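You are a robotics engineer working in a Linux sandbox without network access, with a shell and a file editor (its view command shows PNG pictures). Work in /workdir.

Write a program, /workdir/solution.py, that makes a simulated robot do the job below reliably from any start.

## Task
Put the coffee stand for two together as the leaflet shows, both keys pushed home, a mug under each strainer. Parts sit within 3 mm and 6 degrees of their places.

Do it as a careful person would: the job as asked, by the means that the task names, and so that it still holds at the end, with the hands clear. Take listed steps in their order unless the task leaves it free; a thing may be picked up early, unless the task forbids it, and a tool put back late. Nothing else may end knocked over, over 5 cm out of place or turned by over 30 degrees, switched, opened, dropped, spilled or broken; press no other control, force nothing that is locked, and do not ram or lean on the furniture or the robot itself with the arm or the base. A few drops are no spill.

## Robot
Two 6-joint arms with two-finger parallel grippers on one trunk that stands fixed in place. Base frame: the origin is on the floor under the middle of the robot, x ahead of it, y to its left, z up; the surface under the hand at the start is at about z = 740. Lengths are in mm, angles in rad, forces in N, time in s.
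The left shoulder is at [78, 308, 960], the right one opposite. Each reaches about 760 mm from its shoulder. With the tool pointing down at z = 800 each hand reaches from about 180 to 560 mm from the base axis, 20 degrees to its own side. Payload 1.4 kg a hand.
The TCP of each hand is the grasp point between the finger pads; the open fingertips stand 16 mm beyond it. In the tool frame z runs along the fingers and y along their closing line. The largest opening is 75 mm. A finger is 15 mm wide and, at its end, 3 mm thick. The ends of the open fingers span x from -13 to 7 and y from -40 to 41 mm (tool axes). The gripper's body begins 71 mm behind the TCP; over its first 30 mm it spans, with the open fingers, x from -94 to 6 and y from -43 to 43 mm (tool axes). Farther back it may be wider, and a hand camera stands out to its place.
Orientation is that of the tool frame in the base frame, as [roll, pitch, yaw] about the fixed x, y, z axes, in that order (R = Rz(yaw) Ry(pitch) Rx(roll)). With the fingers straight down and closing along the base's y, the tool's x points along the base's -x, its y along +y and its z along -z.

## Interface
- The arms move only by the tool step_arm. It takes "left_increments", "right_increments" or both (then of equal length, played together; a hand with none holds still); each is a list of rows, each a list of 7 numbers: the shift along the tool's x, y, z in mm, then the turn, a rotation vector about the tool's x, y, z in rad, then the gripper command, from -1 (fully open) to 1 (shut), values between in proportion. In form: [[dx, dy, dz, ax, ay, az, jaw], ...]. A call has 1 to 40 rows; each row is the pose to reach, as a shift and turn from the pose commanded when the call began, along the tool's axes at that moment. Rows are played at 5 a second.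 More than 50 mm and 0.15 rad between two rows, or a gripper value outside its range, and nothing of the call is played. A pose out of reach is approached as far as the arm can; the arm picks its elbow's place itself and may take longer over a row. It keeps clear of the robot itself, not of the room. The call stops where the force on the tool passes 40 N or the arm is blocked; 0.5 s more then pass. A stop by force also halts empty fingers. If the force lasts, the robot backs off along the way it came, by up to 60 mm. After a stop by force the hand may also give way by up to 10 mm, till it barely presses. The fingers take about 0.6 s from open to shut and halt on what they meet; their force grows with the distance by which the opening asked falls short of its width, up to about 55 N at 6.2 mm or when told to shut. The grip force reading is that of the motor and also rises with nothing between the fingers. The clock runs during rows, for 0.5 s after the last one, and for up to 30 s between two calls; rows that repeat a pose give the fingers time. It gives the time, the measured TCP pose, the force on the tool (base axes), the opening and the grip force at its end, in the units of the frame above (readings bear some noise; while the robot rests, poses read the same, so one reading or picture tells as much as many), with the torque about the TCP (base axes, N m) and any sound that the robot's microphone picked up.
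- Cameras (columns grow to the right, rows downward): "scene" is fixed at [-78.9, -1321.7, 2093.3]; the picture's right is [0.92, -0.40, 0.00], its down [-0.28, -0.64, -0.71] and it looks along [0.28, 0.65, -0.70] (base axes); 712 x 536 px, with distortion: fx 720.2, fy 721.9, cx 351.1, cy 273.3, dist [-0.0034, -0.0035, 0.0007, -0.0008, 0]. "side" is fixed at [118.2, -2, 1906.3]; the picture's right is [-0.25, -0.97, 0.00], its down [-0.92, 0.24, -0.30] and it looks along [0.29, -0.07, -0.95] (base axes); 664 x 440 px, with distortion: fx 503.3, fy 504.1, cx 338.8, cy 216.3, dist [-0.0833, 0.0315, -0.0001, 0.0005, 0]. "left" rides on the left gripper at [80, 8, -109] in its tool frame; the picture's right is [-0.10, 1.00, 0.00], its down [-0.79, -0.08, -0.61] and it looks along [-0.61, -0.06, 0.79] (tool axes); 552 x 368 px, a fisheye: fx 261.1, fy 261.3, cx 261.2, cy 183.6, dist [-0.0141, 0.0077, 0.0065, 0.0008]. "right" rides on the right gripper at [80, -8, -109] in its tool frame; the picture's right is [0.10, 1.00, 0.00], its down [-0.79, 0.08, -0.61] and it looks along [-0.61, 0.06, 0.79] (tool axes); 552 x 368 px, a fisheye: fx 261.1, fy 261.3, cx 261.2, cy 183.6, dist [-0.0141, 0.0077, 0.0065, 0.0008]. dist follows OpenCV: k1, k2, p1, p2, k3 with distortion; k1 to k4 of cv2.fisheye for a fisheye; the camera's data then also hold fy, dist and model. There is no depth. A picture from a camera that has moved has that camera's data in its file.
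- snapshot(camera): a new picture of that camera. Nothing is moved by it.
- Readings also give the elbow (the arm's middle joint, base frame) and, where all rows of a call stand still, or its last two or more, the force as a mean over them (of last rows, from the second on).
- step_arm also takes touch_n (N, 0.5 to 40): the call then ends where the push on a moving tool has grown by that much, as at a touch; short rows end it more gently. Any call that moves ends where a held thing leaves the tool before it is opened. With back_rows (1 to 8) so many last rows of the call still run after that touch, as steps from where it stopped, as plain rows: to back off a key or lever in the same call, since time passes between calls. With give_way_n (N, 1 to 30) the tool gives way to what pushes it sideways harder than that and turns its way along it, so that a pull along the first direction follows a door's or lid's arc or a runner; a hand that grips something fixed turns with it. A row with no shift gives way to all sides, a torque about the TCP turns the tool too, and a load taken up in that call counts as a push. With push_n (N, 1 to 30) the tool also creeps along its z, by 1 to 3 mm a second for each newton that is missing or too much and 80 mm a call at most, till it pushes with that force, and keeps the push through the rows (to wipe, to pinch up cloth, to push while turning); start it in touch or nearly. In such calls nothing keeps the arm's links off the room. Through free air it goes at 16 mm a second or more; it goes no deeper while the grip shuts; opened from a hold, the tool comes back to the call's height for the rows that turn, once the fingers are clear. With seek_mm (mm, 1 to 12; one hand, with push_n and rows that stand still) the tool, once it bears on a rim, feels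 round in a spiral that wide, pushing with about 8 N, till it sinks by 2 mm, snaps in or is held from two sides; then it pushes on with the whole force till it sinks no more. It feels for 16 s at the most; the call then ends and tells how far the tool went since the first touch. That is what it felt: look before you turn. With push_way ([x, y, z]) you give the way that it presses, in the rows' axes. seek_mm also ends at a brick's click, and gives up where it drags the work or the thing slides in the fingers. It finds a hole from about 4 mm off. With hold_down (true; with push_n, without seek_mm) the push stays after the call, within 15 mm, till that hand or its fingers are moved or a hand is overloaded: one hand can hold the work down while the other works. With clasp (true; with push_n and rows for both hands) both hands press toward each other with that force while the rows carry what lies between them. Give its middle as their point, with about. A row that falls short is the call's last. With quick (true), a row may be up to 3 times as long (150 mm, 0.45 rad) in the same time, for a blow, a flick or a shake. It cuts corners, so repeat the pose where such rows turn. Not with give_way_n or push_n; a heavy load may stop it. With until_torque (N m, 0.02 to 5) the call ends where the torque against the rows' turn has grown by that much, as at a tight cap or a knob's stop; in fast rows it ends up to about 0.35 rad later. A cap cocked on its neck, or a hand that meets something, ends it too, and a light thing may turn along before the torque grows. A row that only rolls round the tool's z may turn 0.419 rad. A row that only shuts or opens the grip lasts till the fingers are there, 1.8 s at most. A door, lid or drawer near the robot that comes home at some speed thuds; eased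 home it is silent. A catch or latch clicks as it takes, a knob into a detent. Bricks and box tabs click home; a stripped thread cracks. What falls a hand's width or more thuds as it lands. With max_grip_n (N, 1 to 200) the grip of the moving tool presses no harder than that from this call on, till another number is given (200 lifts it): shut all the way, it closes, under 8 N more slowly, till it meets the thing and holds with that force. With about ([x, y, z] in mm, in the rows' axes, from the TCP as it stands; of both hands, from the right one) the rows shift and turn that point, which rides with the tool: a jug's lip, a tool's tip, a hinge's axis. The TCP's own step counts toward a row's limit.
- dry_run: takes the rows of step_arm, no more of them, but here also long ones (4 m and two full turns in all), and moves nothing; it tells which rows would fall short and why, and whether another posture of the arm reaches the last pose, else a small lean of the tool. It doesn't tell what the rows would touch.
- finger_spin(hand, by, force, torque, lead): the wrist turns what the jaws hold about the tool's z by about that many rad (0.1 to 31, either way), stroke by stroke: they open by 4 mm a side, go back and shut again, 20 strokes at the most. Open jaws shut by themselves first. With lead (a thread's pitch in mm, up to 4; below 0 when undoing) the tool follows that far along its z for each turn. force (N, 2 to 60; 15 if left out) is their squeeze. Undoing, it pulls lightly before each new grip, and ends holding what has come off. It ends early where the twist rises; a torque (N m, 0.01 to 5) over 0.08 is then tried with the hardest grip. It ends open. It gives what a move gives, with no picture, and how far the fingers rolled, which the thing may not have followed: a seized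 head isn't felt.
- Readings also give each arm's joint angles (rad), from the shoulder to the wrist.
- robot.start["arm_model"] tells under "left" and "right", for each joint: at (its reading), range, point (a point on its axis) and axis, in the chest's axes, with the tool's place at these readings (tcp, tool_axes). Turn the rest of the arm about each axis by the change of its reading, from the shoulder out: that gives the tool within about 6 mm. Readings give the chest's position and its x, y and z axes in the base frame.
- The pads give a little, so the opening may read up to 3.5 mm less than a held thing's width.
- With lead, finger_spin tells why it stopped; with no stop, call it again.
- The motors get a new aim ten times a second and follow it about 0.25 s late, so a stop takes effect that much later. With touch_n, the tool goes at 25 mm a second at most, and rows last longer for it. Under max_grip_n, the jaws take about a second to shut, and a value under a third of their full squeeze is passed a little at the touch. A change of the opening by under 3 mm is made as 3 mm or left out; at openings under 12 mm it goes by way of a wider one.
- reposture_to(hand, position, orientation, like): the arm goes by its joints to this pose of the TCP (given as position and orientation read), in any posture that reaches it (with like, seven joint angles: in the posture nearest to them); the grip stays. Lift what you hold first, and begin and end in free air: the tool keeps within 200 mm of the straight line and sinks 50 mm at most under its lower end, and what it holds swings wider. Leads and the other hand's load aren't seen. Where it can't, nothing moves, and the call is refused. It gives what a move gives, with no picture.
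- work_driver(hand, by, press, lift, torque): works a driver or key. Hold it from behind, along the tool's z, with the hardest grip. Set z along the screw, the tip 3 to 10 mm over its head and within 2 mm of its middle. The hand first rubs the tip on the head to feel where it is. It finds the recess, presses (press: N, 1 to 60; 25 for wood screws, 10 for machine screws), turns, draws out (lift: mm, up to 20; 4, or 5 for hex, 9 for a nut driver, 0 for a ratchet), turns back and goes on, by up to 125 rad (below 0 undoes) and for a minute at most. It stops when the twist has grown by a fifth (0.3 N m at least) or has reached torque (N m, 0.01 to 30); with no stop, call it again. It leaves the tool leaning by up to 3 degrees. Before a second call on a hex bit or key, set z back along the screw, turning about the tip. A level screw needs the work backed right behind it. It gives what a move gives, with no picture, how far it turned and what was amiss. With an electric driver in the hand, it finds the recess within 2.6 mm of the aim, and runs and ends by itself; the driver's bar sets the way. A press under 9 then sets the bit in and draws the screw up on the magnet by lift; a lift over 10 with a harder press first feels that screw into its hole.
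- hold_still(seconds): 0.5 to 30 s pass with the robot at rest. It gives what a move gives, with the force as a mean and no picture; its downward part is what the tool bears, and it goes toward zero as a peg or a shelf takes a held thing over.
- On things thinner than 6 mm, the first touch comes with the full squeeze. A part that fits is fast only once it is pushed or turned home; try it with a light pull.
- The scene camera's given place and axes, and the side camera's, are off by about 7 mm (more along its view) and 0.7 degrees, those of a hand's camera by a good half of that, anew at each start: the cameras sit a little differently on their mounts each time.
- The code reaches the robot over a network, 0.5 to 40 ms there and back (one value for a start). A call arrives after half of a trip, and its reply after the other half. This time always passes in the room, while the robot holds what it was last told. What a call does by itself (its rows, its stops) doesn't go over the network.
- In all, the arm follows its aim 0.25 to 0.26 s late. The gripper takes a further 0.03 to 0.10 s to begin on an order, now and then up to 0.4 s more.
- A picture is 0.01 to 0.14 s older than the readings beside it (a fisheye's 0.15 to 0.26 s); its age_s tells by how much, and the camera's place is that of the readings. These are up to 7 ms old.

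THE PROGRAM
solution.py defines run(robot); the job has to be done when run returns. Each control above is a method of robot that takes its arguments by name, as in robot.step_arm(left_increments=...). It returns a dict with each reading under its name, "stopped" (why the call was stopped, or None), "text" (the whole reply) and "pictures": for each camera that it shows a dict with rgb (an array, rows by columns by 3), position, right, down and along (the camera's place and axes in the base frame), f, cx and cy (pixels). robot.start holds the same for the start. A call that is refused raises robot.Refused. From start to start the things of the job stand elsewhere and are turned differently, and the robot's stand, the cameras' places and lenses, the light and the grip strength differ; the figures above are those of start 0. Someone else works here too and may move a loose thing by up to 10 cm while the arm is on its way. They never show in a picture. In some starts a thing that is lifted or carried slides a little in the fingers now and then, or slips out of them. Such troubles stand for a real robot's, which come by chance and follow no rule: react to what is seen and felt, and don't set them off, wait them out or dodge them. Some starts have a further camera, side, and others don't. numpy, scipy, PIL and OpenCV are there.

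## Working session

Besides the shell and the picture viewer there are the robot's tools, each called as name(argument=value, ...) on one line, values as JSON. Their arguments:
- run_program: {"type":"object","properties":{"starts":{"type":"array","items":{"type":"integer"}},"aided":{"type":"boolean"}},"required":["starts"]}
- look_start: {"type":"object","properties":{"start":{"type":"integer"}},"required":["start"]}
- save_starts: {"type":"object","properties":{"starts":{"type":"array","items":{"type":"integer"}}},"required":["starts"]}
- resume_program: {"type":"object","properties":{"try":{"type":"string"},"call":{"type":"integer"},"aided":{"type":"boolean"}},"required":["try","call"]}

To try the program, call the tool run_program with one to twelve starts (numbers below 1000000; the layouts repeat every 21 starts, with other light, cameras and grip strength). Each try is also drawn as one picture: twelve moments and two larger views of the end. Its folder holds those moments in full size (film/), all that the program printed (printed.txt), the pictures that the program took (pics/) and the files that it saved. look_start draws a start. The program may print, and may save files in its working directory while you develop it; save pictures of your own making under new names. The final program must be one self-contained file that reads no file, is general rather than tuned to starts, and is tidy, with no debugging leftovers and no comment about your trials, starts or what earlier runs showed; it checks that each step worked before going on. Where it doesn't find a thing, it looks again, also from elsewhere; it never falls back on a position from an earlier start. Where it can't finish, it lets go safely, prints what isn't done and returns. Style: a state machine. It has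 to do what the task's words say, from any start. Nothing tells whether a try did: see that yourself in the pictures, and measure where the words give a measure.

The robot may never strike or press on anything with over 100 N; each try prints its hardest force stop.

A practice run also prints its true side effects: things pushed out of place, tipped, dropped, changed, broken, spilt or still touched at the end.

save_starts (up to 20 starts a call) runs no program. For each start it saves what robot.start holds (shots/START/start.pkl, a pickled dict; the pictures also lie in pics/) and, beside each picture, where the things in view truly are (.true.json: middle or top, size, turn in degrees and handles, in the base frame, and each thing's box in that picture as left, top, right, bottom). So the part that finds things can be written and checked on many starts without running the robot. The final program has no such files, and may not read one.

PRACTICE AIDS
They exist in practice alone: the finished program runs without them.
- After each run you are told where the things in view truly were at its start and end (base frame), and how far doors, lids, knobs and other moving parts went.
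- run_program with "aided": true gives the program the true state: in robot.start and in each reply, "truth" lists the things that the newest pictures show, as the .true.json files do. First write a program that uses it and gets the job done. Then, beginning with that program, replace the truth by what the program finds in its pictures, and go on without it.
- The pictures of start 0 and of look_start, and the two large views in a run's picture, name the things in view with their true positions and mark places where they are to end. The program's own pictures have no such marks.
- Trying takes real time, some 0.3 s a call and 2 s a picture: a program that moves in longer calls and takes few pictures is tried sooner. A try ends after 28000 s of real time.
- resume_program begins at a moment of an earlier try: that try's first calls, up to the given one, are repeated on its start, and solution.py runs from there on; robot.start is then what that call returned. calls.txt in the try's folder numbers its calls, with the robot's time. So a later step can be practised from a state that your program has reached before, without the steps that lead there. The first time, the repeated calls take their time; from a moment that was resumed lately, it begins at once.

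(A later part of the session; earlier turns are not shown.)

```bash
cd /workdir; cat src/a_geometry.py src/b_shapes.py src/c_belief.py
```

```text
"""Puts the coffee stand for two together, in the order that its leaflet shows.

The parts are known by their shapes. Their outlines are fitted to the pictures, and a Kalman filter draws from
these fits where the parts are and how far the arms and cameras are off their readings. A planner picks the
grasps, with a set-down or a hand-over where one grasp can't take a part to its place. A state machine carries
the plan out and checks every step. Lengths are in mm; poses are 4 x 4 matrices, often in stacks.
"""
import itertools
from dataclasses import dataclass, replace
from functools import cached_property

import cv2
import numpy as np
from scipy.sparse.csgraph import dijkstra
from scipy.spatial import ConvexHull
from scipy.spatial.distance import cdist
from scipy.spatial.transform import Rotation

HANDS = ("left", "right")
OTHER = {"left": "right", "right": "left"}
TABLE = 740.0
X, Y, Z = 0, 1, 2
RANDOM = np.random.default_rng(0)


# ---------------------------------------------------------------------------------------------------- poses

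def pose(place=(0, 0, 0), axes=np.eye(3)):
    place, axes = np.asarray(place, float), np.asarray(axes, float)
    matrix = np.zeros(np.broadcast_shapes(place.shape[:-1], axes.shape[:-2]) + (4, 4))
    matrix[..., :3, :3], matrix[..., :3, 3], matrix[..., 3, 3] = axes, place, 1
    return matrix


def rotation(axis, angle):
    i, j = (axis + 1) % 3, (axis + 2) % 3
    matrix = np.zeros(np.shape(angle) + (3, 3))
    matrix[..., axis, axis] = 1
    matrix[..., i, i] = matrix[..., j, j] = np.cos(angle)
    matrix[..., j, i], matrix[..., i, j] = np.sin(angle), -np.sin(angle)
    return matrix


def shift(x=0, y=0, z=0):
    return pose(np.stack(np.broadcast_arrays(x, y, z), -1))


def turn(axis, degrees):
    return pose(axes=rotation(axis, np.radians(degrees)))


def inverse(matrix):
    axes = matrix[..., :3, :3].swapaxes(-1, -2)
    return pose(-(axes @ matrix[..., :3, 3:])[..., 0], axes)


def carry(matrix, points):
    """The points as each pose of the stack places them."""
    return np.asarray(points, float) @ matrix[..., :3, :3].swapaxes(-1, -2) + matrix[..., None, :3, 3]


def from_twist(twist):
    twist = np.array(twist, float)
    return pose(twist[..., :3], Rotation.from_rotvec(twist[..., 3:]).as_matrix())


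def to_twist(matrix):
    return np.concatenate([matrix[..., :3, 3], Rotation.from_matrix(matrix[..., :3, :3]).as_rotvec()], -1)


def adjoint(matrix):
    """Turns a small twist about a frame's own axes into one about the base frame's."""
    axes, result = matrix[:3, :3], np.zeros((6, 6))
    result[:3, :3] = result[3:, 3:] = axes
    result[:3, 3:] = np.cross(matrix[:3, 3], axes.T).T
    return result


def apart(first, second):
    """The distance and the angle, in degrees, between two poses."""
    step = inverse(first) @ second
    cosine = (np.trace(step[..., :3, :3], axis1=-2, axis2=-1) - 1) / 2
    return length(step[..., :3, 3]), np.degrees(np.arccos(cosine.clip(-1, 1)))


def length(vectors):
    return np.linalg.norm(vectors, axis=-1)


def unit(vectors):
    return vectors / np.maximum(length(vectors), 1e-9)[..., None]


def spread(millimetres, degrees):
    return np.r_[np.broadcast_to(millimetres, 3), np.radians(np.broadcast_to(degrees, 3))]


def grid(*ranges):
    return [values.ravel() for values in np.meshgrid(*ranges, indexing="ij")]


def flat(poses):
    return poses.reshape(-1, 4, 4)


# ----------------------------------------------------------------------------------------------------- arms

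WAIST = {"left": np.array([60.0, 300, 960]), "right": np.array([60.0, -300, 960])}
LOWEST = np.array([-2.5, -1.536, 0.24, -1.536, -1.536, -2.059])
HIGHEST = np.array([2.5, 2.059, 3.054, 1.536, 1.536, 2.059])
SHOULDER, UPPER_ARM, FOREARM, WRIST_LINK = 20.0, 264.0, np.array([245.0, 0, 60]), 74.0
FLANGE = np.array([[0, 0, 1.0], [0, 1, 0], [-1, 0, 0]])
WRIST_TO_TCP = np.array([44, 0, 166.3])


def forward(hand, angles):
    """The tool's pose at these joint angles, and a point on each joint's axis with that axis."""
    waist, shoulder, elbow, pitch, yaw, roll = np.moveaxis(angles, -1, 0)
    plane = rotation(Z, waist)
    at_shoulder = WAIST[hand] + SHOULDER * plane[..., X]
    at_elbow = at_shoulder + UPPER_ARM * (plane @ rotation(Y, shoulder))[..., Z]
    at_pitch = at_elbow + plane @ rotation(Y, shoulder + elbow - np.pi / 2) @ FOREARM
    link = plane @ rotation(Y, shoulder + elbow + pitch - np.pi / 2)
    at_wrist = at_pitch + WRIST_LINK * link[..., X]
    axes = link @ rotation(Z, yaw) @ rotation(X, roll) @ FLANGE
    points = [np.broadcast_to(WAIST[hand], at_wrist.shape), at_shoulder, at_elbow, at_pitch, at_wrist, at_wrist]
    directions = [plane[..., Z], plane[..., Y], plane[..., Y], plane[..., Y], link[..., Z], axes[..., Z]]
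    return pose(at_wrist + axes @ WRIST_TO_TCP, axes), np.stack(points, -2), np.stack(directions, -2)


def backward(hand, tools, offset=0):
    """The joint angles for these tool poses, and the room left to the nearest limit (below 0: out of reach)."""
    wrist = tools[..., :3, 3] - tools[..., :3, :3] @ WRIST_TO_TCP - WAIST[hand]
    waist = np.arctan2(wrist[..., Y], wrist[..., X])
    axes = rotation(Z, -waist) @ tools[..., :3, :3] @ FLANGE.T
    slope = np.arctan2(-axes[..., 2, 0], axes[..., 0, 0])
    yaw, roll = np.arcsin(axes[..., 1, 0].clip(-1, 1)), np.arctan2(-axes[..., 1, 2], axes[..., 1, 1])
    out = length(wrist[..., :2]) - SHOULDER - WRIST_LINK * np.cos(slope)
    up = wrist[..., Z] + WRIST_LINK * np.sin(slope)
    span, forearm = np.hypot(out, up), length(FOREARM)
    bend = np.arccos(((span ** 2 - UPPER_ARM ** 2 - forearm ** 2) / (2 * UPPER_ARM * forearm)).clip(-1, 1))
    shoulder = np.arctan2(out, up) - np.arctan2(forearm * np.sin(bend), UPPER_ARM + forearm * np.cos(bend))
    elbow = bend + np.arctan2(FOREARM[Z], FOREARM[X])
    angles = np.stack([waist, shoulder, elbow, slope - shoulder - elbow + np.pi / 2, yaw, roll], -1)
    room = np.minimum(angles - offset - LOWEST, HIGHEST - angles + offset)
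    room[..., 2] = np.minimum(room[..., 2], (UPPER_ARM + forearm - span) / 60)
    return angles, room.min(-1)


def gravity_torques(points, directions, tool, load):
    """The torque, in N m, that the links and a load (kg, place) put on each joint."""
    masses = [(1.3, (points[1] + points[2]) / 2, 2), (1.0, (points[2] + points[3]) / 2, 3), (0.45, points[3], 3),
              (0.4, points[4], 4), (0.7, carry(tool, [[-40, 0, -110]])[0], 6), (*load, 6)]
    torques = np.zeros(6)
    for mass, place, joints in masses:
        torques[:joints] += (np.cross(place - points, [0, 0, -9.81e-3 * mass]) * directions).sum(1)[:joints]
    return torques


def pointing(place, yaw=0, pitch=0, roll=0):
    """The tool at a place: fingers down, swung up by pitch toward the direction yaw, and rolled about them."""
    return pose(place) @ turn(Z, yaw) @ turn(Y, 180 - np.asarray(pitch)) @ turn(Z, roll)


# --------------------------------------------------------------------------------------------------- shapes

def oblong(half_x, half_y, z, x=0, y=0):
    return np.array([[x + a * half_x, y + b * half_y, z] for a, b in ((-1, -1), (1, -1), (1, 1), (-1, 1))], float)


def circle(radius, z, x=0, y=0, corners=40):
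    angles = np.arange(corners) * 2 * np.pi / corners
    return np.c_[x + radius * np.cos(angles), y + radius * np.sin(angles), np.full(corners, z)]


def box(x, y, z):
    return np.array(list(itertools.product(x, y, z)), float)


def loft(*sections):
    return np.vstack(sections)


def rod(start, end, radius, corners=12):
    axis = unit(np.subtract(end, start).astype(float))
    across = unit(np.cross(axis, [0.6, 0.64, 0.48]))
    ring = circle(radius, 0, corners=corners)[:, :2] @ np.array([across, np.cross(axis, across)])
    return loft(ring + start, ring + end)


def faces(corners):
    return np.unique(ConvexHull(corners).equations.round(5), axis=0)


class Bore:
    """A hole that is cut from a rim into a shape, along a vector; it is blind or goes through."""

    def __init__(self, rim, way, through=True):
        way = np.array(way, float)
        beyond = unit(way) * 200
        self.faces = faces(loft(rim - beyond, rim + way + beyond * through))
        self.rims = [(rim, -unit(way)), (rim + way, unit(way))][:1 + through]


class Shape:
    """Convex solids less some bores. Vague solids are in the way like the others, but show no clear edges."""

    def __init__(self, colour, solids, bores=(), vague=()):
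        self.colour, self.solids, self.clear = colour, [*solids, *vague], len(solids)
        self.faces = [faces(corners) for corners in self.solids]
        self.bores = bores
        self.corners = np.vstack(self.solids)
        self.low, self.high = self.corners.min(0), self.corners.max(0)
        self.middle, self.radius = (self.low + self.high) / 2, length(self.high - self.low) / 2

    def creases(self):
        """Every edge: its ends, the normals of its two faces and the solid that it belongs to."""
        for index, corners in enumerate(self.solids):
            hull = ConvexHull(corners)
            for face, neighbours in enumerate(hull.neighbors):
                for corner, other in enumerate(neighbours):
                    normals = hull.equations[[face, other], :3]
                    if other > face and normals[0] @ normals[1] < 0.99999:
                        yield *corners[np.delete(hull.simplices[face], corner)], *normals, index
        for bore in self.bores:
            for rim, normal in bore.rims:
                for start, end in zip(rim, np.roll(rim, 1, 0)):
                    yield start, end, normal, unit(np.cross(normal, start - end)) * np.sign(
                        np.cross(normal, start - end) @ (rim.mean(0) - start)), 0

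    @cached_property
    def frame_work(self):
        """Points about 1.5 mm apart along all edges, each with its step, its two normals and its solid."""
        rows = []
        for start, end, first, second, solid in self.creases():
            count = max(1, round(length(end - start) / 1.5))
            step = (end - start) / count
            rows += [np.r_[start + (k + 0.5) * step, step, first, second, solid] for k in range(count)]
        rows = np.array(rows)
        for a, b in ((0.3, -0.15), (-0.15, 0.3)):
            rows = rows[self.distance(rows[:, :3] + a * rows[:, 6:9] + b * rows[:, 9:12]) > 0.05]
        return rows

    @cached_property
    def edges(self):
        return Edges(*np.hsplit(self.frame_work[self.frame_work[:, 12] < self.clear, :12], 4))

    @cached_property
    def skin(self):
        """Balls of no size, about 12 mm apart, that stand for the shape in tests for collisions."""
        lattice = np.stack(grid(*[np.linspace(a, b, int((b - a) / 14) + 2) for a, b in zip(self.low, self.high)]), 1)
        points = loft(self.corners, self.frame_work[:, :3], lattice[self.distance(lattice) < 0.1])
        points = points[np.unique(np.round(points / 12), axis=0, return_index=True)[1]]
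        return np.c_[points, np.zeros(len(points))]

    @cached_property
    def body(self):
        """Some points inside the first solid, whose colour the shape goes by."""
        points = RANDOM.uniform(self.solids[0].min(0), self.solids[0].max(0), (2000, 3))
        return points[self.distance(points) < -0.5][:40]

    def distance(self, points):
        """The signed distance of points from the shape; it errs on the short side."""
        def beyond(planes):
            return (points @ planes[:, :3].T + planes[:, 3]).max(-1)

        result = np.min([beyond(planes) for planes in self.faces], 0)
        for bore in self.bores:
            result = np.maximum(result, -beyond(bore.faces))
        return result

    def hides(self, eye, points, swell):
        """Which points the shape, grown by swell, hides from the eye."""
        def passage(planes, growth):
            speed = (points - eye) @ planes[:, :3].T
            share = (growth - planes[:, :3] @ eye - planes[:, 3]) / np.where(speed == 0, 1e-12, speed)
            return np.where(speed < 0, share, 0).max(1), np.where(speed >= 0, share, 1).min(1)

        hidden = np.zeros(len(points), bool)
        gaps = [passage(bore.faces, -swell) for bore in self.bores]
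        for planes in self.faces:
            enters, leaves = passage(planes, swell)
            blocked = enters < leaves
            for opens, closes in gaps:
                blocked &= (opens > enters) | (closes < leaves)
            hidden |= blocked
        return hidden


@dataclass
class Edges:
    points: np.ndarray
    steps: np.ndarray
    first: np.ndarray
    second: np.ndarray

    def __getitem__(self, chosen):
        return Edges(*(values[chosen] for values in vars(self).values()))

    def __len__(self):
        return len(self.points)

    def moved(self, by):
        axes = by[:3, :3].T
        return Edges(carry(by, self.points), self.steps @ axes, self.first @ axes, self.second @ axes)

    @staticmethod
    def joined(parts):
        return Edges(*map(np.concatenate, zip(*[vars(part).values() for part in parts])))


# Colours against the table's, in logarithms (brightness, red to green, green to blue): in glare, in shade, scatter.
COLOURS = {
    "table": ((0.5, -0.05, -0.08), (-0.9, 0.09, 0.13), 0.03),
    "teak": ((-0.1, 0.14, -0.1), (-1.0, 0.34, 0.25), 0.045),
    "rosewood": ((-0.3, 0.1, -0.29), (-1.0, 0.55, -0.16), 0.05),
    "ebony": ((-0.7, 0.02, -0.26), (-1.6, 0.15, -0.08), 0.06),
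    "clay": ((-0.1, 0.2, -0.15), (-1.1, 0.68, 0.4), 0.1),
    "red": ((-0.2, 0.65, -0.1), (-0.6, 1.15, 0.65), 0.16),
    "blue": ((-0.3, -0.2, -0.58), (-0.7, -0.7, -1.0), 0.1),
    "white": ((0.8, -0.17, -0.32), (-0.1, -0.12, -0.24), 0.04),
    "grey": ((-0.6, -0.18, -0.34), (-1.8, -0.17, -0.33), 0.04),
}

SIDES = (-1, 1)
CUP_X, POST_X, CREST_Y = 56.0, 125.0, 42.5
BASE = Shape(
    "rosewood", [box((-155, 155), (-70, 70), (0, 33))],
    [Bore(circle(36.5, 33, side * CUP_X), (0, 0, -3), through=False) for side in SIDES]
    + [Bore(oblong(6.3, 15.4, 33, side * POST_X), (0, 0, -21), through=False) for side in SIDES])
BOARD = Shape(
    "teak", [box((-105, 105), (-55, 55), (0, 14)), box((-158, 158), (-26, 26), (0, 14))],
    [Bore(circle(37, 14, side * CUP_X), (0, 0, -14)) for side in SIDES]
    + [Bore(oblong(6.5, 15.5, 14, side * POST_X), (0, 0, -14)) for side in SIDES]
    + [Bore(oblong(10.5, 4.3, 14, 0, CREST_Y), (0, 0, -14))])
POST = Shape(
    "teak", [box((-9, 9), (-25, 25), (20, 195)), loft(oblong(5, 14, 0), oblong(6, 15, 1.7), oblong(6, 15, 20)),
             loft(oblong(6, 15, 195), oblong(6, 15, 231), oblong(4.2, 13, 234))],
    [Bore(np.array([[6, -4.3, 209], [6, 4.3, 209], [6, 4.3, 223], [6, -4.3, 223]]), (-12, 0, 0))])
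KEY = Shape(
    "ebony", [box((-24, -8), (-9, 9), (0, 20)),
              loft(box((-8, 15.5), (-4, 4), (0, 12)), box([24], (-2.2, 2.2), (0, 7.3)))])
CREST = Shape(
    "red", [loft(*[box((-x, x), (-4, 4), [z]) for x, z in ((40, 16), (40, 38.7), (26, 56.5), (2, 64))]),
            box((-10, 10), (-4, 4), (0, 16))])
DISH = Shape("clay", [loft(circle(33.6, 0), circle(35, 16))], [Bore(circle(31.5, 16), (0, 0, -13), through=False)])
MUG = Shape(
    "blue", [loft(circle(27.2, 0), circle(27.5, 62)), rod((27, 0, 51), (44, 0, 49), 3),
             rod((47, 0, 47), (47, 0, 21), 3), rod((44, 0, 19), (27, 0, 15), 3)],
    [Bore(circle(25, 62), (0, 0, -59), through=False)])
STRAINER = Shape(
    "white", [loft(circle(42, 75), circle(42, 78.4)), rod((0, -52, 84), (0, -86, 84), 6, 16)],
    [Bore(circle(31.6, 78.4), (0, 0, -3.4), through=False)],
    [loft(*[circle(r, z, corners=20) for r, z in ((33, 75), (28, 45), (19, 18), (7, 0))])])
RACK = Shape(
    "table", [], [Bore(circle(37, 102, side * 47.5), (0, 0, -12)) for side in SIDES],
    [box((-98, 98), (-47, 47), (90, 102)), box((-98, -86), (-47, 47), (0, 90)), box((86, 98), (-47, 47), (0, 90))])
HOLDER = Shape("table", [], [], [box((-45, 45), (5, 15), (0, 20)), box((-45, 45), (-15, -5), (0, 20)),
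                                 box((-56, 56), (-15, 15), (0, 3.5))])
BATTENS = Shape("table", [], [], [box(x, (105, 205), (0, 11.5)) for x in ((-105, -95), (-18, 18), (95, 105))])
LEAFLET = Shape("white", [carry(turn(X, 60), box((-210, 210), (0, 297), (-2, 0)))])
TRUNK = Shape("grey", [], [], [box((-80, 165), (-425, 425), (790, 875)), rod((-50, 0, 865), (-50, 0, 1900), 45),
                               *[rod(waist - [0, 0, 95], waist + [0, 0, 30], 55) for waist in WAIST.values()]])

# A finger as cross-sections along the tool's z: z, its span in x, and its span outward from the pad.
FINGER = np.array([[15.9, -5.1, 5.5, 0.5, 3.3], [9, -9.5, 6.3, 0.1, 4.2], [0, -18.8, 5.9, 0.5, 5.7],
                   [-18, -32.8, 7, 1.1, 9.1], [-38, -50.6, 6.9, 2.3, 18], [-50, -70, 7, 3, 22.7],
                   [-62, -90, 7, 2, 24.5]])
FINGERS = [Shape("grey", [loft(*[box(row[1:3], side * row[3:], row[:1]) for row in FINGER[k:k + 2]])
                          for k in range(len(FINGER) - 1)]) for side in SIDES]
PALM = Shape("grey", [box((-94, 8), (-50, 50), (-95, -57))])


def string(start, end, radius, count):
    """Balls (x, y, z, radius) in a row."""
    centres = np.linspace(start, end, count, axis=-2)
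    return np.concatenate([centres, np.full(centres.shape[:-1] + (1,), float(radius))], -1)


def finger_balls(side):
    rows = []
    for z, count in ((14.5, 3), (9, 4), (2, 4), (-7, 4), (-18, 4), (-32, 4), (-46, 4), (-62, 4)):
        low, high, thick = (np.interp(-z, -FINGER[:, 0], FINGER[:, k]) for k in (1, 2, 4))
        radius, low, high = thick / 2, min(low, -7), max(high, 7)
        rows.append(string([low + radius, side * radius, z], [high - radius, side * radius, z], radius, count))
    return loft(*rows)


FINGER_BALLS = loft(*map(finger_balls, SIDES))
HAND_BALLS = loft(
    *[string([x, -28, -86], [x, 28, -86], 17, 4) for x in (-78, -44, -10)],
    string([-44, 0, -112], [-44, 0, -170], 33, 3), string([0, 0, -115], [60, 0, -117], 8, 4))
CAMERA_BALL = {"left": [86, 8, -117, 18], "right": [86, -8, -117, 18]}


def hand_balls(hand, gap):
    """The gripper, for each opening, as balls in the tool's frame; its fingers come first."""
    balls = loft(FINGER_BALLS, HAND_BALLS, CAMERA_BALL[hand])
    outward = np.zeros_like(balls)
    outward[:len(FINGER_BALLS), Y] = np.sign(FINGER_BALLS[:, Y]) / 2
    return balls + np.multiply.outer(gap, outward)


def link_balls(points, directions):
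    """The arm from its shoulder to its wrist as balls, given the joints' points and axes."""
    shoulder, elbow, pitch, wrist = np.moveaxis(points[..., 1:5, :], -2, 0)
    across, up = directions[..., 1, :], directions[..., 4, :]
    knuckle = elbow + 0.057 * (pitch - elbow) + 0.231 * np.cross(pitch - elbow, across)
    return np.concatenate([string((shoulder + elbow) / 2, elbow, 42, 4), string(knuckle, pitch, 37, 7),
                           string(wrist, wrist + 70 * up, 40, 3)], -2)


def place_balls(poses, balls):
    centres = carry(poses, balls[..., :3])
    return np.concatenate([centres, np.broadcast_to(balls[..., 3:], centres.shape[:-1] + (1,))], -1)


def arm_balls(hand, angles, in_hand):
    """The balls that ride with the tool, then those of the links, at these joint angles."""
    tool, points, directions = forward(hand, angles)
    return np.concatenate([place_balls(tool, in_hand), link_balls(points, directions)], -2)

# ------------------------------------------------------------------------------------------ what is believed

class Belief:
    """A Kalman filter over small corrections to poses and to the arms' joint readings."""

    def __init__(self):
        self.mean, self.covariance = np.zeros(0), np.zeros((0, 0))

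    def claim(self, sigmas):
        slots = np.arange(len(sigmas)) + len(self.mean)
        self.mean, self.covariance = np.pad(self.mean, (0, len(slots))), np.pad(self.covariance, (0, len(slots)))
        self.covariance[slots, slots] = np.square(sigmas)
        return slots

    def fade(self, slots, kept, covariance):
        """Keeps only a share of what is known about these slots; the rest is drawn anew."""
        self.mean[slots] *= kept
        self.covariance[slots] *= np.reshape(kept, (-1, 1))
        self.covariance[:, slots] *= kept
        self.covariance[np.ix_(slots, slots)] += (1 - np.square(kept)) * covariance

    def about(self, rows):
        return rows @ self.covariance @ rows.T

    def learn(self, rows, information, pull, floor):
        """Takes in a measurement of rows @ (truth - mean), in information form, that is no surer than floor."""
        link = self.covariance @ rows.T
        gain = link @ np.linalg.inv(np.eye(len(rows)) + information @ (rows @ link + floor))
        self.mean += gain @ pull
        self.covariance -= gain @ information @ link.T
        self.covariance = (self.covariance + self.covariance.T) / 2


def pivoted(placed, pivot, sigmas):
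    """The covariance of a pose's twist, from sigmas that go by its parent's axes and turn it about its pivot."""
    change = adjoint(inverse(placed) @ pose(carry(placed, [pivot])[0]))
    return change @ np.diag(np.square(sigmas)) @ change.T


class Frame:
    """An uncertain pose, relative to a parent or (with none) to the base frame."""

    def __init__(self, belief, local, sigmas, parent=None):
        self.belief, self.slots = belief, belief.claim(np.zeros(6))
        self.put(local, sigmas, parent)

    def put(self, local, sigmas, parent=None, pivot=(0, 0, 0)):
        self.anchor, self.parent = local, parent
        self.belief.fade(self.slots, 0.0, pivoted(local, pivot, sigmas))

    def rename(self, step):
        """Moves the frame within its thing, keeping what is known of it."""
        change = np.eye(len(self.belief.mean))
        change[np.ix_(self.slots, self.slots)] = adjoint(inverse(step))
        self.anchor, self.belief.mean[self.slots] = self.local @ step, 0
        self.belief.covariance = change @ self.belief.covariance @ change.T

    @property
    def local(self):
        return self.anchor @ from_twist(self.belief.mean[self.slots])

    @property
    def pose(self):
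        return self.parent.pose @ self.local if self.parent else self.local

    def jacobian(self):
        rows = self.parent.jacobian() if self.parent else np.zeros((6, len(self.belief.mean)))
        rows[:, self.slots] += adjoint(self.pose)
        return rows


class Linkage:
    """Where a tool truly is, given its readings: the arm's foot and joints are off, sag and have some play."""
    PLAY = np.radians([0.12, 0.12, 0.12, 0.2, 0.25, 0.25])

    def __init__(self, belief, hand, angles):
        self.belief, self.hand, self.angles = belief, hand, angles
        self.foot = Frame(belief, pose(WAIST[hand]), spread((9, 7, 5), 0.5))
        self.offset = belief.claim(np.radians([0.7, 0.7, 0.7, 2.5, 2.5, 2.5]))
        self.sag = belief.claim(np.radians([0.01, 0.1, 0.15, 0.6, 0.6, 0.6]))
        self.play = belief.claim(self.PLAY)
        belief.mean[self.sag] = np.radians([0, 0.05, 0.05, 0.8, 1.1, 0.5])
        self.load = (0.0, np.zeros(3))

    def moved_to(self, angles):
        travel = np.abs(angles - self.angles)
        self.belief.fade(self.play, np.exp(-(travel + travel.mean()) / 0.5), np.diag(self.PLAY ** 2))
        self.angles = angles

    def torques(self, angles):
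        tool, points, directions = forward(self.hand, angles)
        return gravity_torques(points, directions, tool, (self.load[0], carry(tool, [self.load[1]])[0]))

    def slack(self, angles):
        mean = self.belief.mean
        return mean[self.offset] + mean[self.play] + mean[self.sag] * self.torques(angles)

    @property
    def true_angles(self):
        return self.angles + self.slack(self.angles)

    @property
    def stance(self):
        return self.foot.pose @ pose(-WAIST[self.hand])

    @property
    def pose(self):
        return self.stance @ forward(self.hand, self.true_angles)[0]

    def reach(self, tools):
        """The true joint angles for these poses of the tool, and the room that their readings have to the limits."""
        return backward(self.hand, inverse(self.stance) @ tools, self.belief.mean[self.offset])

    def reading_at(self, angles):
        """The pose that is read, and to be commanded, where the joints truly have these angles."""
        return forward(self.hand, angles - self.slack(angles))[0]

    def jacobian(self):
        _, points, directions = forward(self.hand, self.true_angles)
        screws = adjoint(self.stance) @ np.c_[np.cross(points, directions), directions].T
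        rows = self.foot.jacobian()
        rows[:, self.offset] = rows[:, self.play] = screws
        rows[:, self.sag] = screws * self.torques(self.angles)
        return rows
```

```bash
cd /workdir; cat src/d_view.py
```

```text
# ------------------------------------------------------------------------------------------------- pictures

def camera_pose(picture):
    axes = np.array([picture["right"], picture["down"], picture["along"]], float).T
    return pose(picture["position"], Rotation.from_matrix(axes).as_matrix())


def opponent(rgb):
    """Brightness, red against green and green against blue."""
    return np.asarray(rgb, np.float32) @ np.float32([[1 / 3, 1, 0], [1 / 3, -1, 1], [1 / 3, 0, -1]])


CELL = 6
PLAN = np.stack(np.meshgrid(np.arange(-60, 1000, CELL), np.arange(-1000, 1000, CELL), indexing="ij"), -1)


def cells(points):
    """The row and column of the plan at which each point lies."""
    return np.int32(((points[..., :2] - PLAN[0, 0]) / CELL + 0.5).clip(0, np.subtract(PLAN.shape[:2], 1)))


class View:
    """A picture, with its lens and the frame of its camera."""
    DIRECTIONS = 8

    def __init__(self, picture, frame):
        self.rgb, self.frame = np.ascontiguousarray(picture["rgb"], np.uint8), frame
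        self.fisheye = "fisheye" in str(picture.get("model"))
        self.focus = np.array([picture["f"], picture.get("fy", picture["f"])])
        self.centre = np.array([picture["cx"], picture["cy"]])
        self.lens = np.r_[picture.get("dist", []), np.zeros(5)][:5]
        self.size = np.array(self.rgb.shape[1::-1])
        self.edge_maps = {}

    def pixels(self, points):
        """Where points, given in the camera's frame, show."""
        if self.fisheye:
            radius = np.maximum(np.hypot(points[..., X], points[..., Y]), 1e-6)
            angle = np.minimum(np.arctan2(radius, points[..., Z]), 1.5)
            bent = angle * np.polyval([*self.lens[3::-1], 1], angle ** 2)
            return points[..., :2] * (bent / radius)[..., None] * self.focus + self.centre
        k1, k2, p1, p2, k3 = self.lens
        x, y = np.moveaxis((points[..., :2] / np.maximum(points[..., 2:], 1)).clip(-1.2, 1.2), -1, 0)
        square = x * x + y * y
        gain = np.polyval([k3, k2, k1, 1], square)
        bent = [x * gain + 2 * p1 * x * y + p2 * (square + 2 * x * x),
                y * gain + 2 * p2 * x * y + p1 * (square + 2 * y * y)]
        return np.stack(bent, -1) * self.focus + self.centre

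    def shows(self, pixels):
        inside = ((pixels > 4) & (pixels < self.size - 5)).all(-1)
        return inside & (length((pixels - self.centre) / self.focus) < 1.05)

    def pick(self, maps, layer, pixels):
        columns, rows = np.moveaxis((pixels + 0.5).clip(0, self.size - 1).astype(np.int32), -1, 0)
        return maps[layer, rows, columns]

    @cached_property
    def smooth(self):
        return cv2.GaussianBlur(self.rgb.astype(np.float32), (0, 0), 0.6)

    def from_above(self, image, height):
        """An image of the picture's size, laid out over the plan of the table as it shows at this height."""
        pixels = self.pixels(carry(inverse(self.frame.pose), np.c_[PLAN.reshape(-1, 2), np.full(PLAN.size // 2, height)]))
        pixels[~self.shows(pixels)] = -9
        return cv2.remap(image, pixels.astype(np.float32).reshape(PLAN.shape), None, cv2.INTER_LINEAR)

    @cached_property
    def likeness(self):
        """For each colour, how likely each pixel is to be of it. The table's own colour serves as the measure."""
        shades = opponent(np.log(self.smooth + 8))
        samples, table = self.from_above(shades, TABLE).reshape(-1, 3), np.float32([4.6, 0.16, 0.31])
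        for width in (0.14, 0.08, 0.05):
            near = length((samples - table) * [0.12, 1, 1]) < width
            table = np.median(samples[near], 0) if near.sum() > 100 else table
        layers = []
        for glare, shade, scatter in COLOURS.values():
            scale = np.float32([0.35, scatter, scatter])
            offsets, line = (shades - table - np.float32(glare)) / scale, np.subtract(shade, glare, dtype="f") / scale
            offsets -= (offsets @ line / (line @ line)).clip(0, 1)[..., None] * line
            layers.append((1 + (offsets ** 2).sum(-1) / 4) ** -4)
        return dict(zip(COLOURS, layers / (np.sum(layers, 0) + 0.02)))

    def edge_map(self, reach):
        """For each direction, how clearly an edge that faces this way passes within reach of each pixel."""
        if reach not in self.edge_maps:
            kernel = np.ones((reach, reach))
            self.edge_maps[reach] = np.array([cv2.GaussianBlur(cv2.dilate(layer, kernel), (0, 0), reach / 2)
                                              for layer in self.edge_strengths])
        return self.edge_maps[reach]

    @cached_property
    def edge_strengths(self):
        shades = opponent(np.log(cv2.GaussianBlur(self.smooth, (0, 0), 0.8) + 25)) * np.float32([1, 1.6, 1.1])
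        dx, dy = cv2.Sobel(shades, -1, 1, 0) / 8, cv2.Sobel(shades, -1, 0, 1) / 8
        xx, xy, yy = (dx * dx).sum(2), (dx * dy).sum(2), (dy * dy).sum(2)
        layers = []
        for angle in np.arange(self.DIRECTIONS) * np.pi / self.DIRECTIONS:
            cos, sin = float(np.cos(angle)), float(np.sin(angle))
            across = np.maximum(xx * cos ** 2 + 2 * xy * cos * sin + yy * sin ** 2, 0)
            power = np.maximum(np.sqrt(across) - 1.5 * np.sqrt(np.maximum(xx + yy - across, 0)), 0) ** 2
            layers.append(power / (power + 0.035 ** 2))
        return layers

    def direction(self, normals):
        angle = np.arctan2(normals[..., Y], normals[..., X])
        return np.round(angle * self.DIRECTIONS / np.pi).astype(np.int32) % self.DIRECTIONS

    def nearest_edges(self, pixels, normals, sigma):
        """How far along each normal the likeliest edge lies, and how much it counts."""
        steps = np.arange(-2 * sigma - 2, 2 * sigma + 2.01, 0.5)
        sideways = np.multiply.outer([-1, 0, 1], normals[:, ::-1] * [1, -1])
        spots = (pixels + sideways)[:, :, None] + steps[:, None] * normals[:, None]
        profile = np.mean([cv2.remap(self.smooth, line.astype(np.float32), None, cv2.INTER_LINEAR,
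                                     borderMode=cv2.BORDER_REPLICATE) for line in spots], 0)
        change = profile[:, 2:] - profile[:, :-2]
        slope = length(opponent(change) * [1, 1.2, 1])
        contrast = length(opponent(change / (profile[:, 1:-1] + 25)) * [1, 1.6, 1.1])[:, 1:-1]
        before, here, after = slope[:, :-2], slope[:, 1:-1], slope[:, 2:]
        offsets = steps[2:-2] + (0.25 * (before - after) / np.minimum(before - 2 * here + after, -1e-6)).clip(-0.3, 0.3)
        weights = (here > before) * (here >= after) * contrast ** 2 / (contrast ** 2 + 0.06 ** 2)
        weights *= np.exp(-0.5 * (offsets / sigma) ** 2)
        best = np.arange(len(pixels)), weights.argmax(1)
        return offsets[best], weights[best]

    def project(self, edges, relative):
        """The pixels of edge points at these poses in the camera's frame, with the edges' outward normals."""
        pixels = self.pixels(carry(relative, edges.points))
        along = self.pixels(carry(relative, edges.points + edges.steps)) - pixels
        outward = self.pixels(carry(relative, edges.points + 0.3 * (edges.first + edges.second))) - pixels
        normals = unit(along[..., ::-1] * [1, -1])
        return pixels, normals * np.where((normals * outward).sum(-1) < 0, -1, 1)[..., None], length(along)


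def facing(edges, relative):
    """Which edge points are on the silhouette, and which on creases that face the camera."""
    sight = unit(inverse(relative)[..., None, :3, 3] - edges.points)
    first, second = (sight * edges.first).sum(-1), (sight * edges.second).sum(-1)
    return (first > 0) != (second > 0), (np.minimum(first, second) > 0.12) & ((edges.first * edges.second).sum(1) < 0.5)


class Blockers:
    """What may stand between a camera and a thing: shapes at their poses, and balls."""

    def __init__(self, shapes, balls):
        self.shapes, self.balls = shapes, balls

    def hide(self, eye, points):
        hidden = self.near_lines(eye, points, self.balls).any(1)
        for shape, placed in self.shapes:
            bound = np.c_[carry(placed, [shape.middle]), shape.radius + 1]
            near = np.flatnonzero(self.near_lines(eye, points, bound)[:, 0] & ~hidden)
            if len(near):
                into = inverse(placed)
                hidden[near] = shape.hides(carry(into, [eye])[0], carry(into, points[near]), 0.5)
        return hidden

    @staticmethod
    def near_lines(eye, points, balls):
        lines, centres = points - eye, balls[:, :3] - eye
        squares, products = (lines ** 2).sum(1)[:, None], lines @ centres.T
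        share = (products / squares).clip(0, 1)
        return (centres ** 2).sum(1) - 2 * share * products + share ** 2 * squares < balls[:, 3] ** 2


def visible_edges(view, shape, relative, blockers, spacing):
    """The edge points of a shape that show in the view, some pixels apart."""
    edges = shape.edges[np.logical_or(*facing(shape.edges, relative))]
    pixels, _, steps = view.project(edges, relative)
    run = np.cumsum(steps) / spacing
    edges = edges[view.shows(pixels) & (np.floor(run) > np.floor(run - steps / spacing))]
    edges = edges[~shape.hides(inverse(relative)[:3, 3], edges.points, -0.3)]
    camera = view.frame.pose
    return edges[~blockers.hide(camera[:3, 3], carry(camera @ relative, edges.points))]


def pixel_rates(view, points, relative):
    """How the points' pixels change with a twist of their frame."""
    placed = carry(relative, points)
    rates = np.stack([view.pixels(placed + 0.1 * axis) - view.pixels(placed) for axis in relative[:3, :3].T], 2) * 10
    return np.concatenate([rates, np.cross(points[:, None], rates)], 2)


def search(view, edges, relative, covariance):
    """The twist within the covariance that lays the edges best on the picture's, found from coarse to fine."""
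    if len(edges) < 8:
        return np.zeros(6)
    values, vectors = np.linalg.eigh(covariance)
    scale = vectors * np.sqrt(values.clip(0))
    edges = edges[::len(edges) // 110 + 1]
    stray = np.sqrt(np.mean((pixel_rates(view, edges.points, relative) @ scale) ** 2) * 12)
    seeds = np.zeros((1, 6))
    if stray < 1.2:
        return seeds[0]
    directions = view.direction(view.project(edges, relative)[1])
    weights = np.where(facing(edges, relative)[0], 1, 0.5)
    rounds = [(9, 1.2, int(min(8000, 20 * stray ** 2)))] * bool(stray > 5)
    for reach, width, count in rounds + [(5, min(1.2, 5 / stray), 900), (3, min(0.6, 2 / stray), 600)]:
        draws = seeds[np.arange(count) % len(seeds)] + RANDOM.normal(size=(count, 6)) * width
        pixels = view.pixels(carry(relative @ from_twist(draws @ scale.T), edges.points))
        found = np.where(view.shows(pixels), view.pick(view.edge_map(reach), directions, pixels), 0.2)
        scores = found @ weights / weights.sum() - 0.003 * (draws ** 2).sum(1)
        seeds = draws[np.argsort(-scores)[:30]]
    return scale @ seeds[0]


@dataclass
class Fit:
    """The likeliest twist of a thing, what the edges alone say of it, and how well and at how many points they fit."""
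    twist: np.ndarray
    information: np.ndarray
    pull: np.ndarray
    quality: float
    points: int


def fit_edges(view, shape, relative, covariance, blockers, twist):
    """Draws a shape's edges onto the picture's, by Gauss-Newton steps from a twist. Its outline may swell a bit."""
    prior = np.linalg.inv(covariance + np.diag(spread(0.05, 0.02) ** 2))
    for step, sigma in enumerate((2.5, 1.8, 1.3, 1.0, 1.0)):
        placed = relative @ from_twist(twist)
        if step in (0, 3):
            edges = visible_edges(view, shape, placed, blockers, 3)
            silhouette = facing(edges, placed)[0]
        if len(edges) < 8:
            return Fit(twist, np.zeros((6, 6)), np.zeros(6), 0, len(edges))
        pixels, normals, _ = view.project(edges, placed)
        offsets, found = view.nearest_edges(pixels, normals, sigma)
        weights = found * np.where(silhouette, 1, 0.5) / sigma ** 2
        rows = np.c_[np.einsum("ni,nij->nj", normals, pixel_rates(view, edges.points, placed)), silhouette]
        normal, pull = rows.T @ (rows * weights[:, None]), rows.T @ (weights * offsets)
        swell = normal[:6, 6] / (normal[6, 6] + 1 / 0.3 ** 2)
        information, pull = normal[:6, :6] - np.outer(swell, normal[6, :6]), pull[:6] - swell * pull[6]
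        pull = pull + information @ twist
        twist = np.linalg.solve(information + prior, pull)
    return Fit(twist, information, pull, np.average(found, weights=np.where(silhouette, 1, 0.3)), len(edges))


def sightings(view, shape, rests, area, unexplained):
    """The likeliest poses, well apart, of a shape that rests in one of these ways within an area of the plan."""
    likeness = view.likeness[shape.colour] * unexplained
    stride = 1 + (shape.radius > 100) + (shape.radius > 200)
    poses = []
    for rest in rests:
        middle = carry(rest, shape.body).mean(0)
        weight = cv2.GaussianBlur(view.from_above(likeness, TABLE + middle[Z]), (0, 0), shape.radius / 3 / CELL)
        weight = (weight * area)[::stride, ::stride].ravel()
        spots = PLAN[::stride, ::stride].reshape(-1, 2)[np.argsort(-weight)[:min(1500 // len(rests), (weight > 0.06).sum())]]
        turned = turn(Z, np.arange(0, 360, 6 if stride > 1 else 15)) @ shift(*-middle[:2]) @ rest
        poses.append(flat(shift(*spots.T, TABLE)[:, None] @ turned))
    poses = np.concatenate(poses)
    relative = inverse(view.frame.pose) @ poses
    colour = view.pick(likeness[None], 0, view.pixels(carry(relative, shape.body))).mean(1)
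    best = np.argsort(-colour)[:min(3000, (colour > 0.15).sum())]
    if not len(best):
        return []
    edges = shape.edges[np.logical_or(*facing(shape.edges, relative[best[:300:10]])).any(0)]
    edges = edges[::len(edges) // 220 + 1]
    pixels, normals, steps = view.project(edges, relative[best])
    weights = facing(edges, relative[best])[0] * (steps + 1e-3)
    found = view.pick(view.edge_map(5), view.direction(normals), pixels)
    scores = colour[best] + 1.5 * (found * weights).sum(1) / (weights.sum(1) + 1e-9)
    left, chosen = poses[best[np.argsort(-scores)]], []
    while len(left) and len(chosen) < 8:
        chosen.append(left[0])
        distance, angle = apart(left[0] @ pose(shape.middle), left @ pose(shape.middle))
        left = left[(distance > 8 + shape.radius / 6) | (angle > 100)]
    return chosen
```

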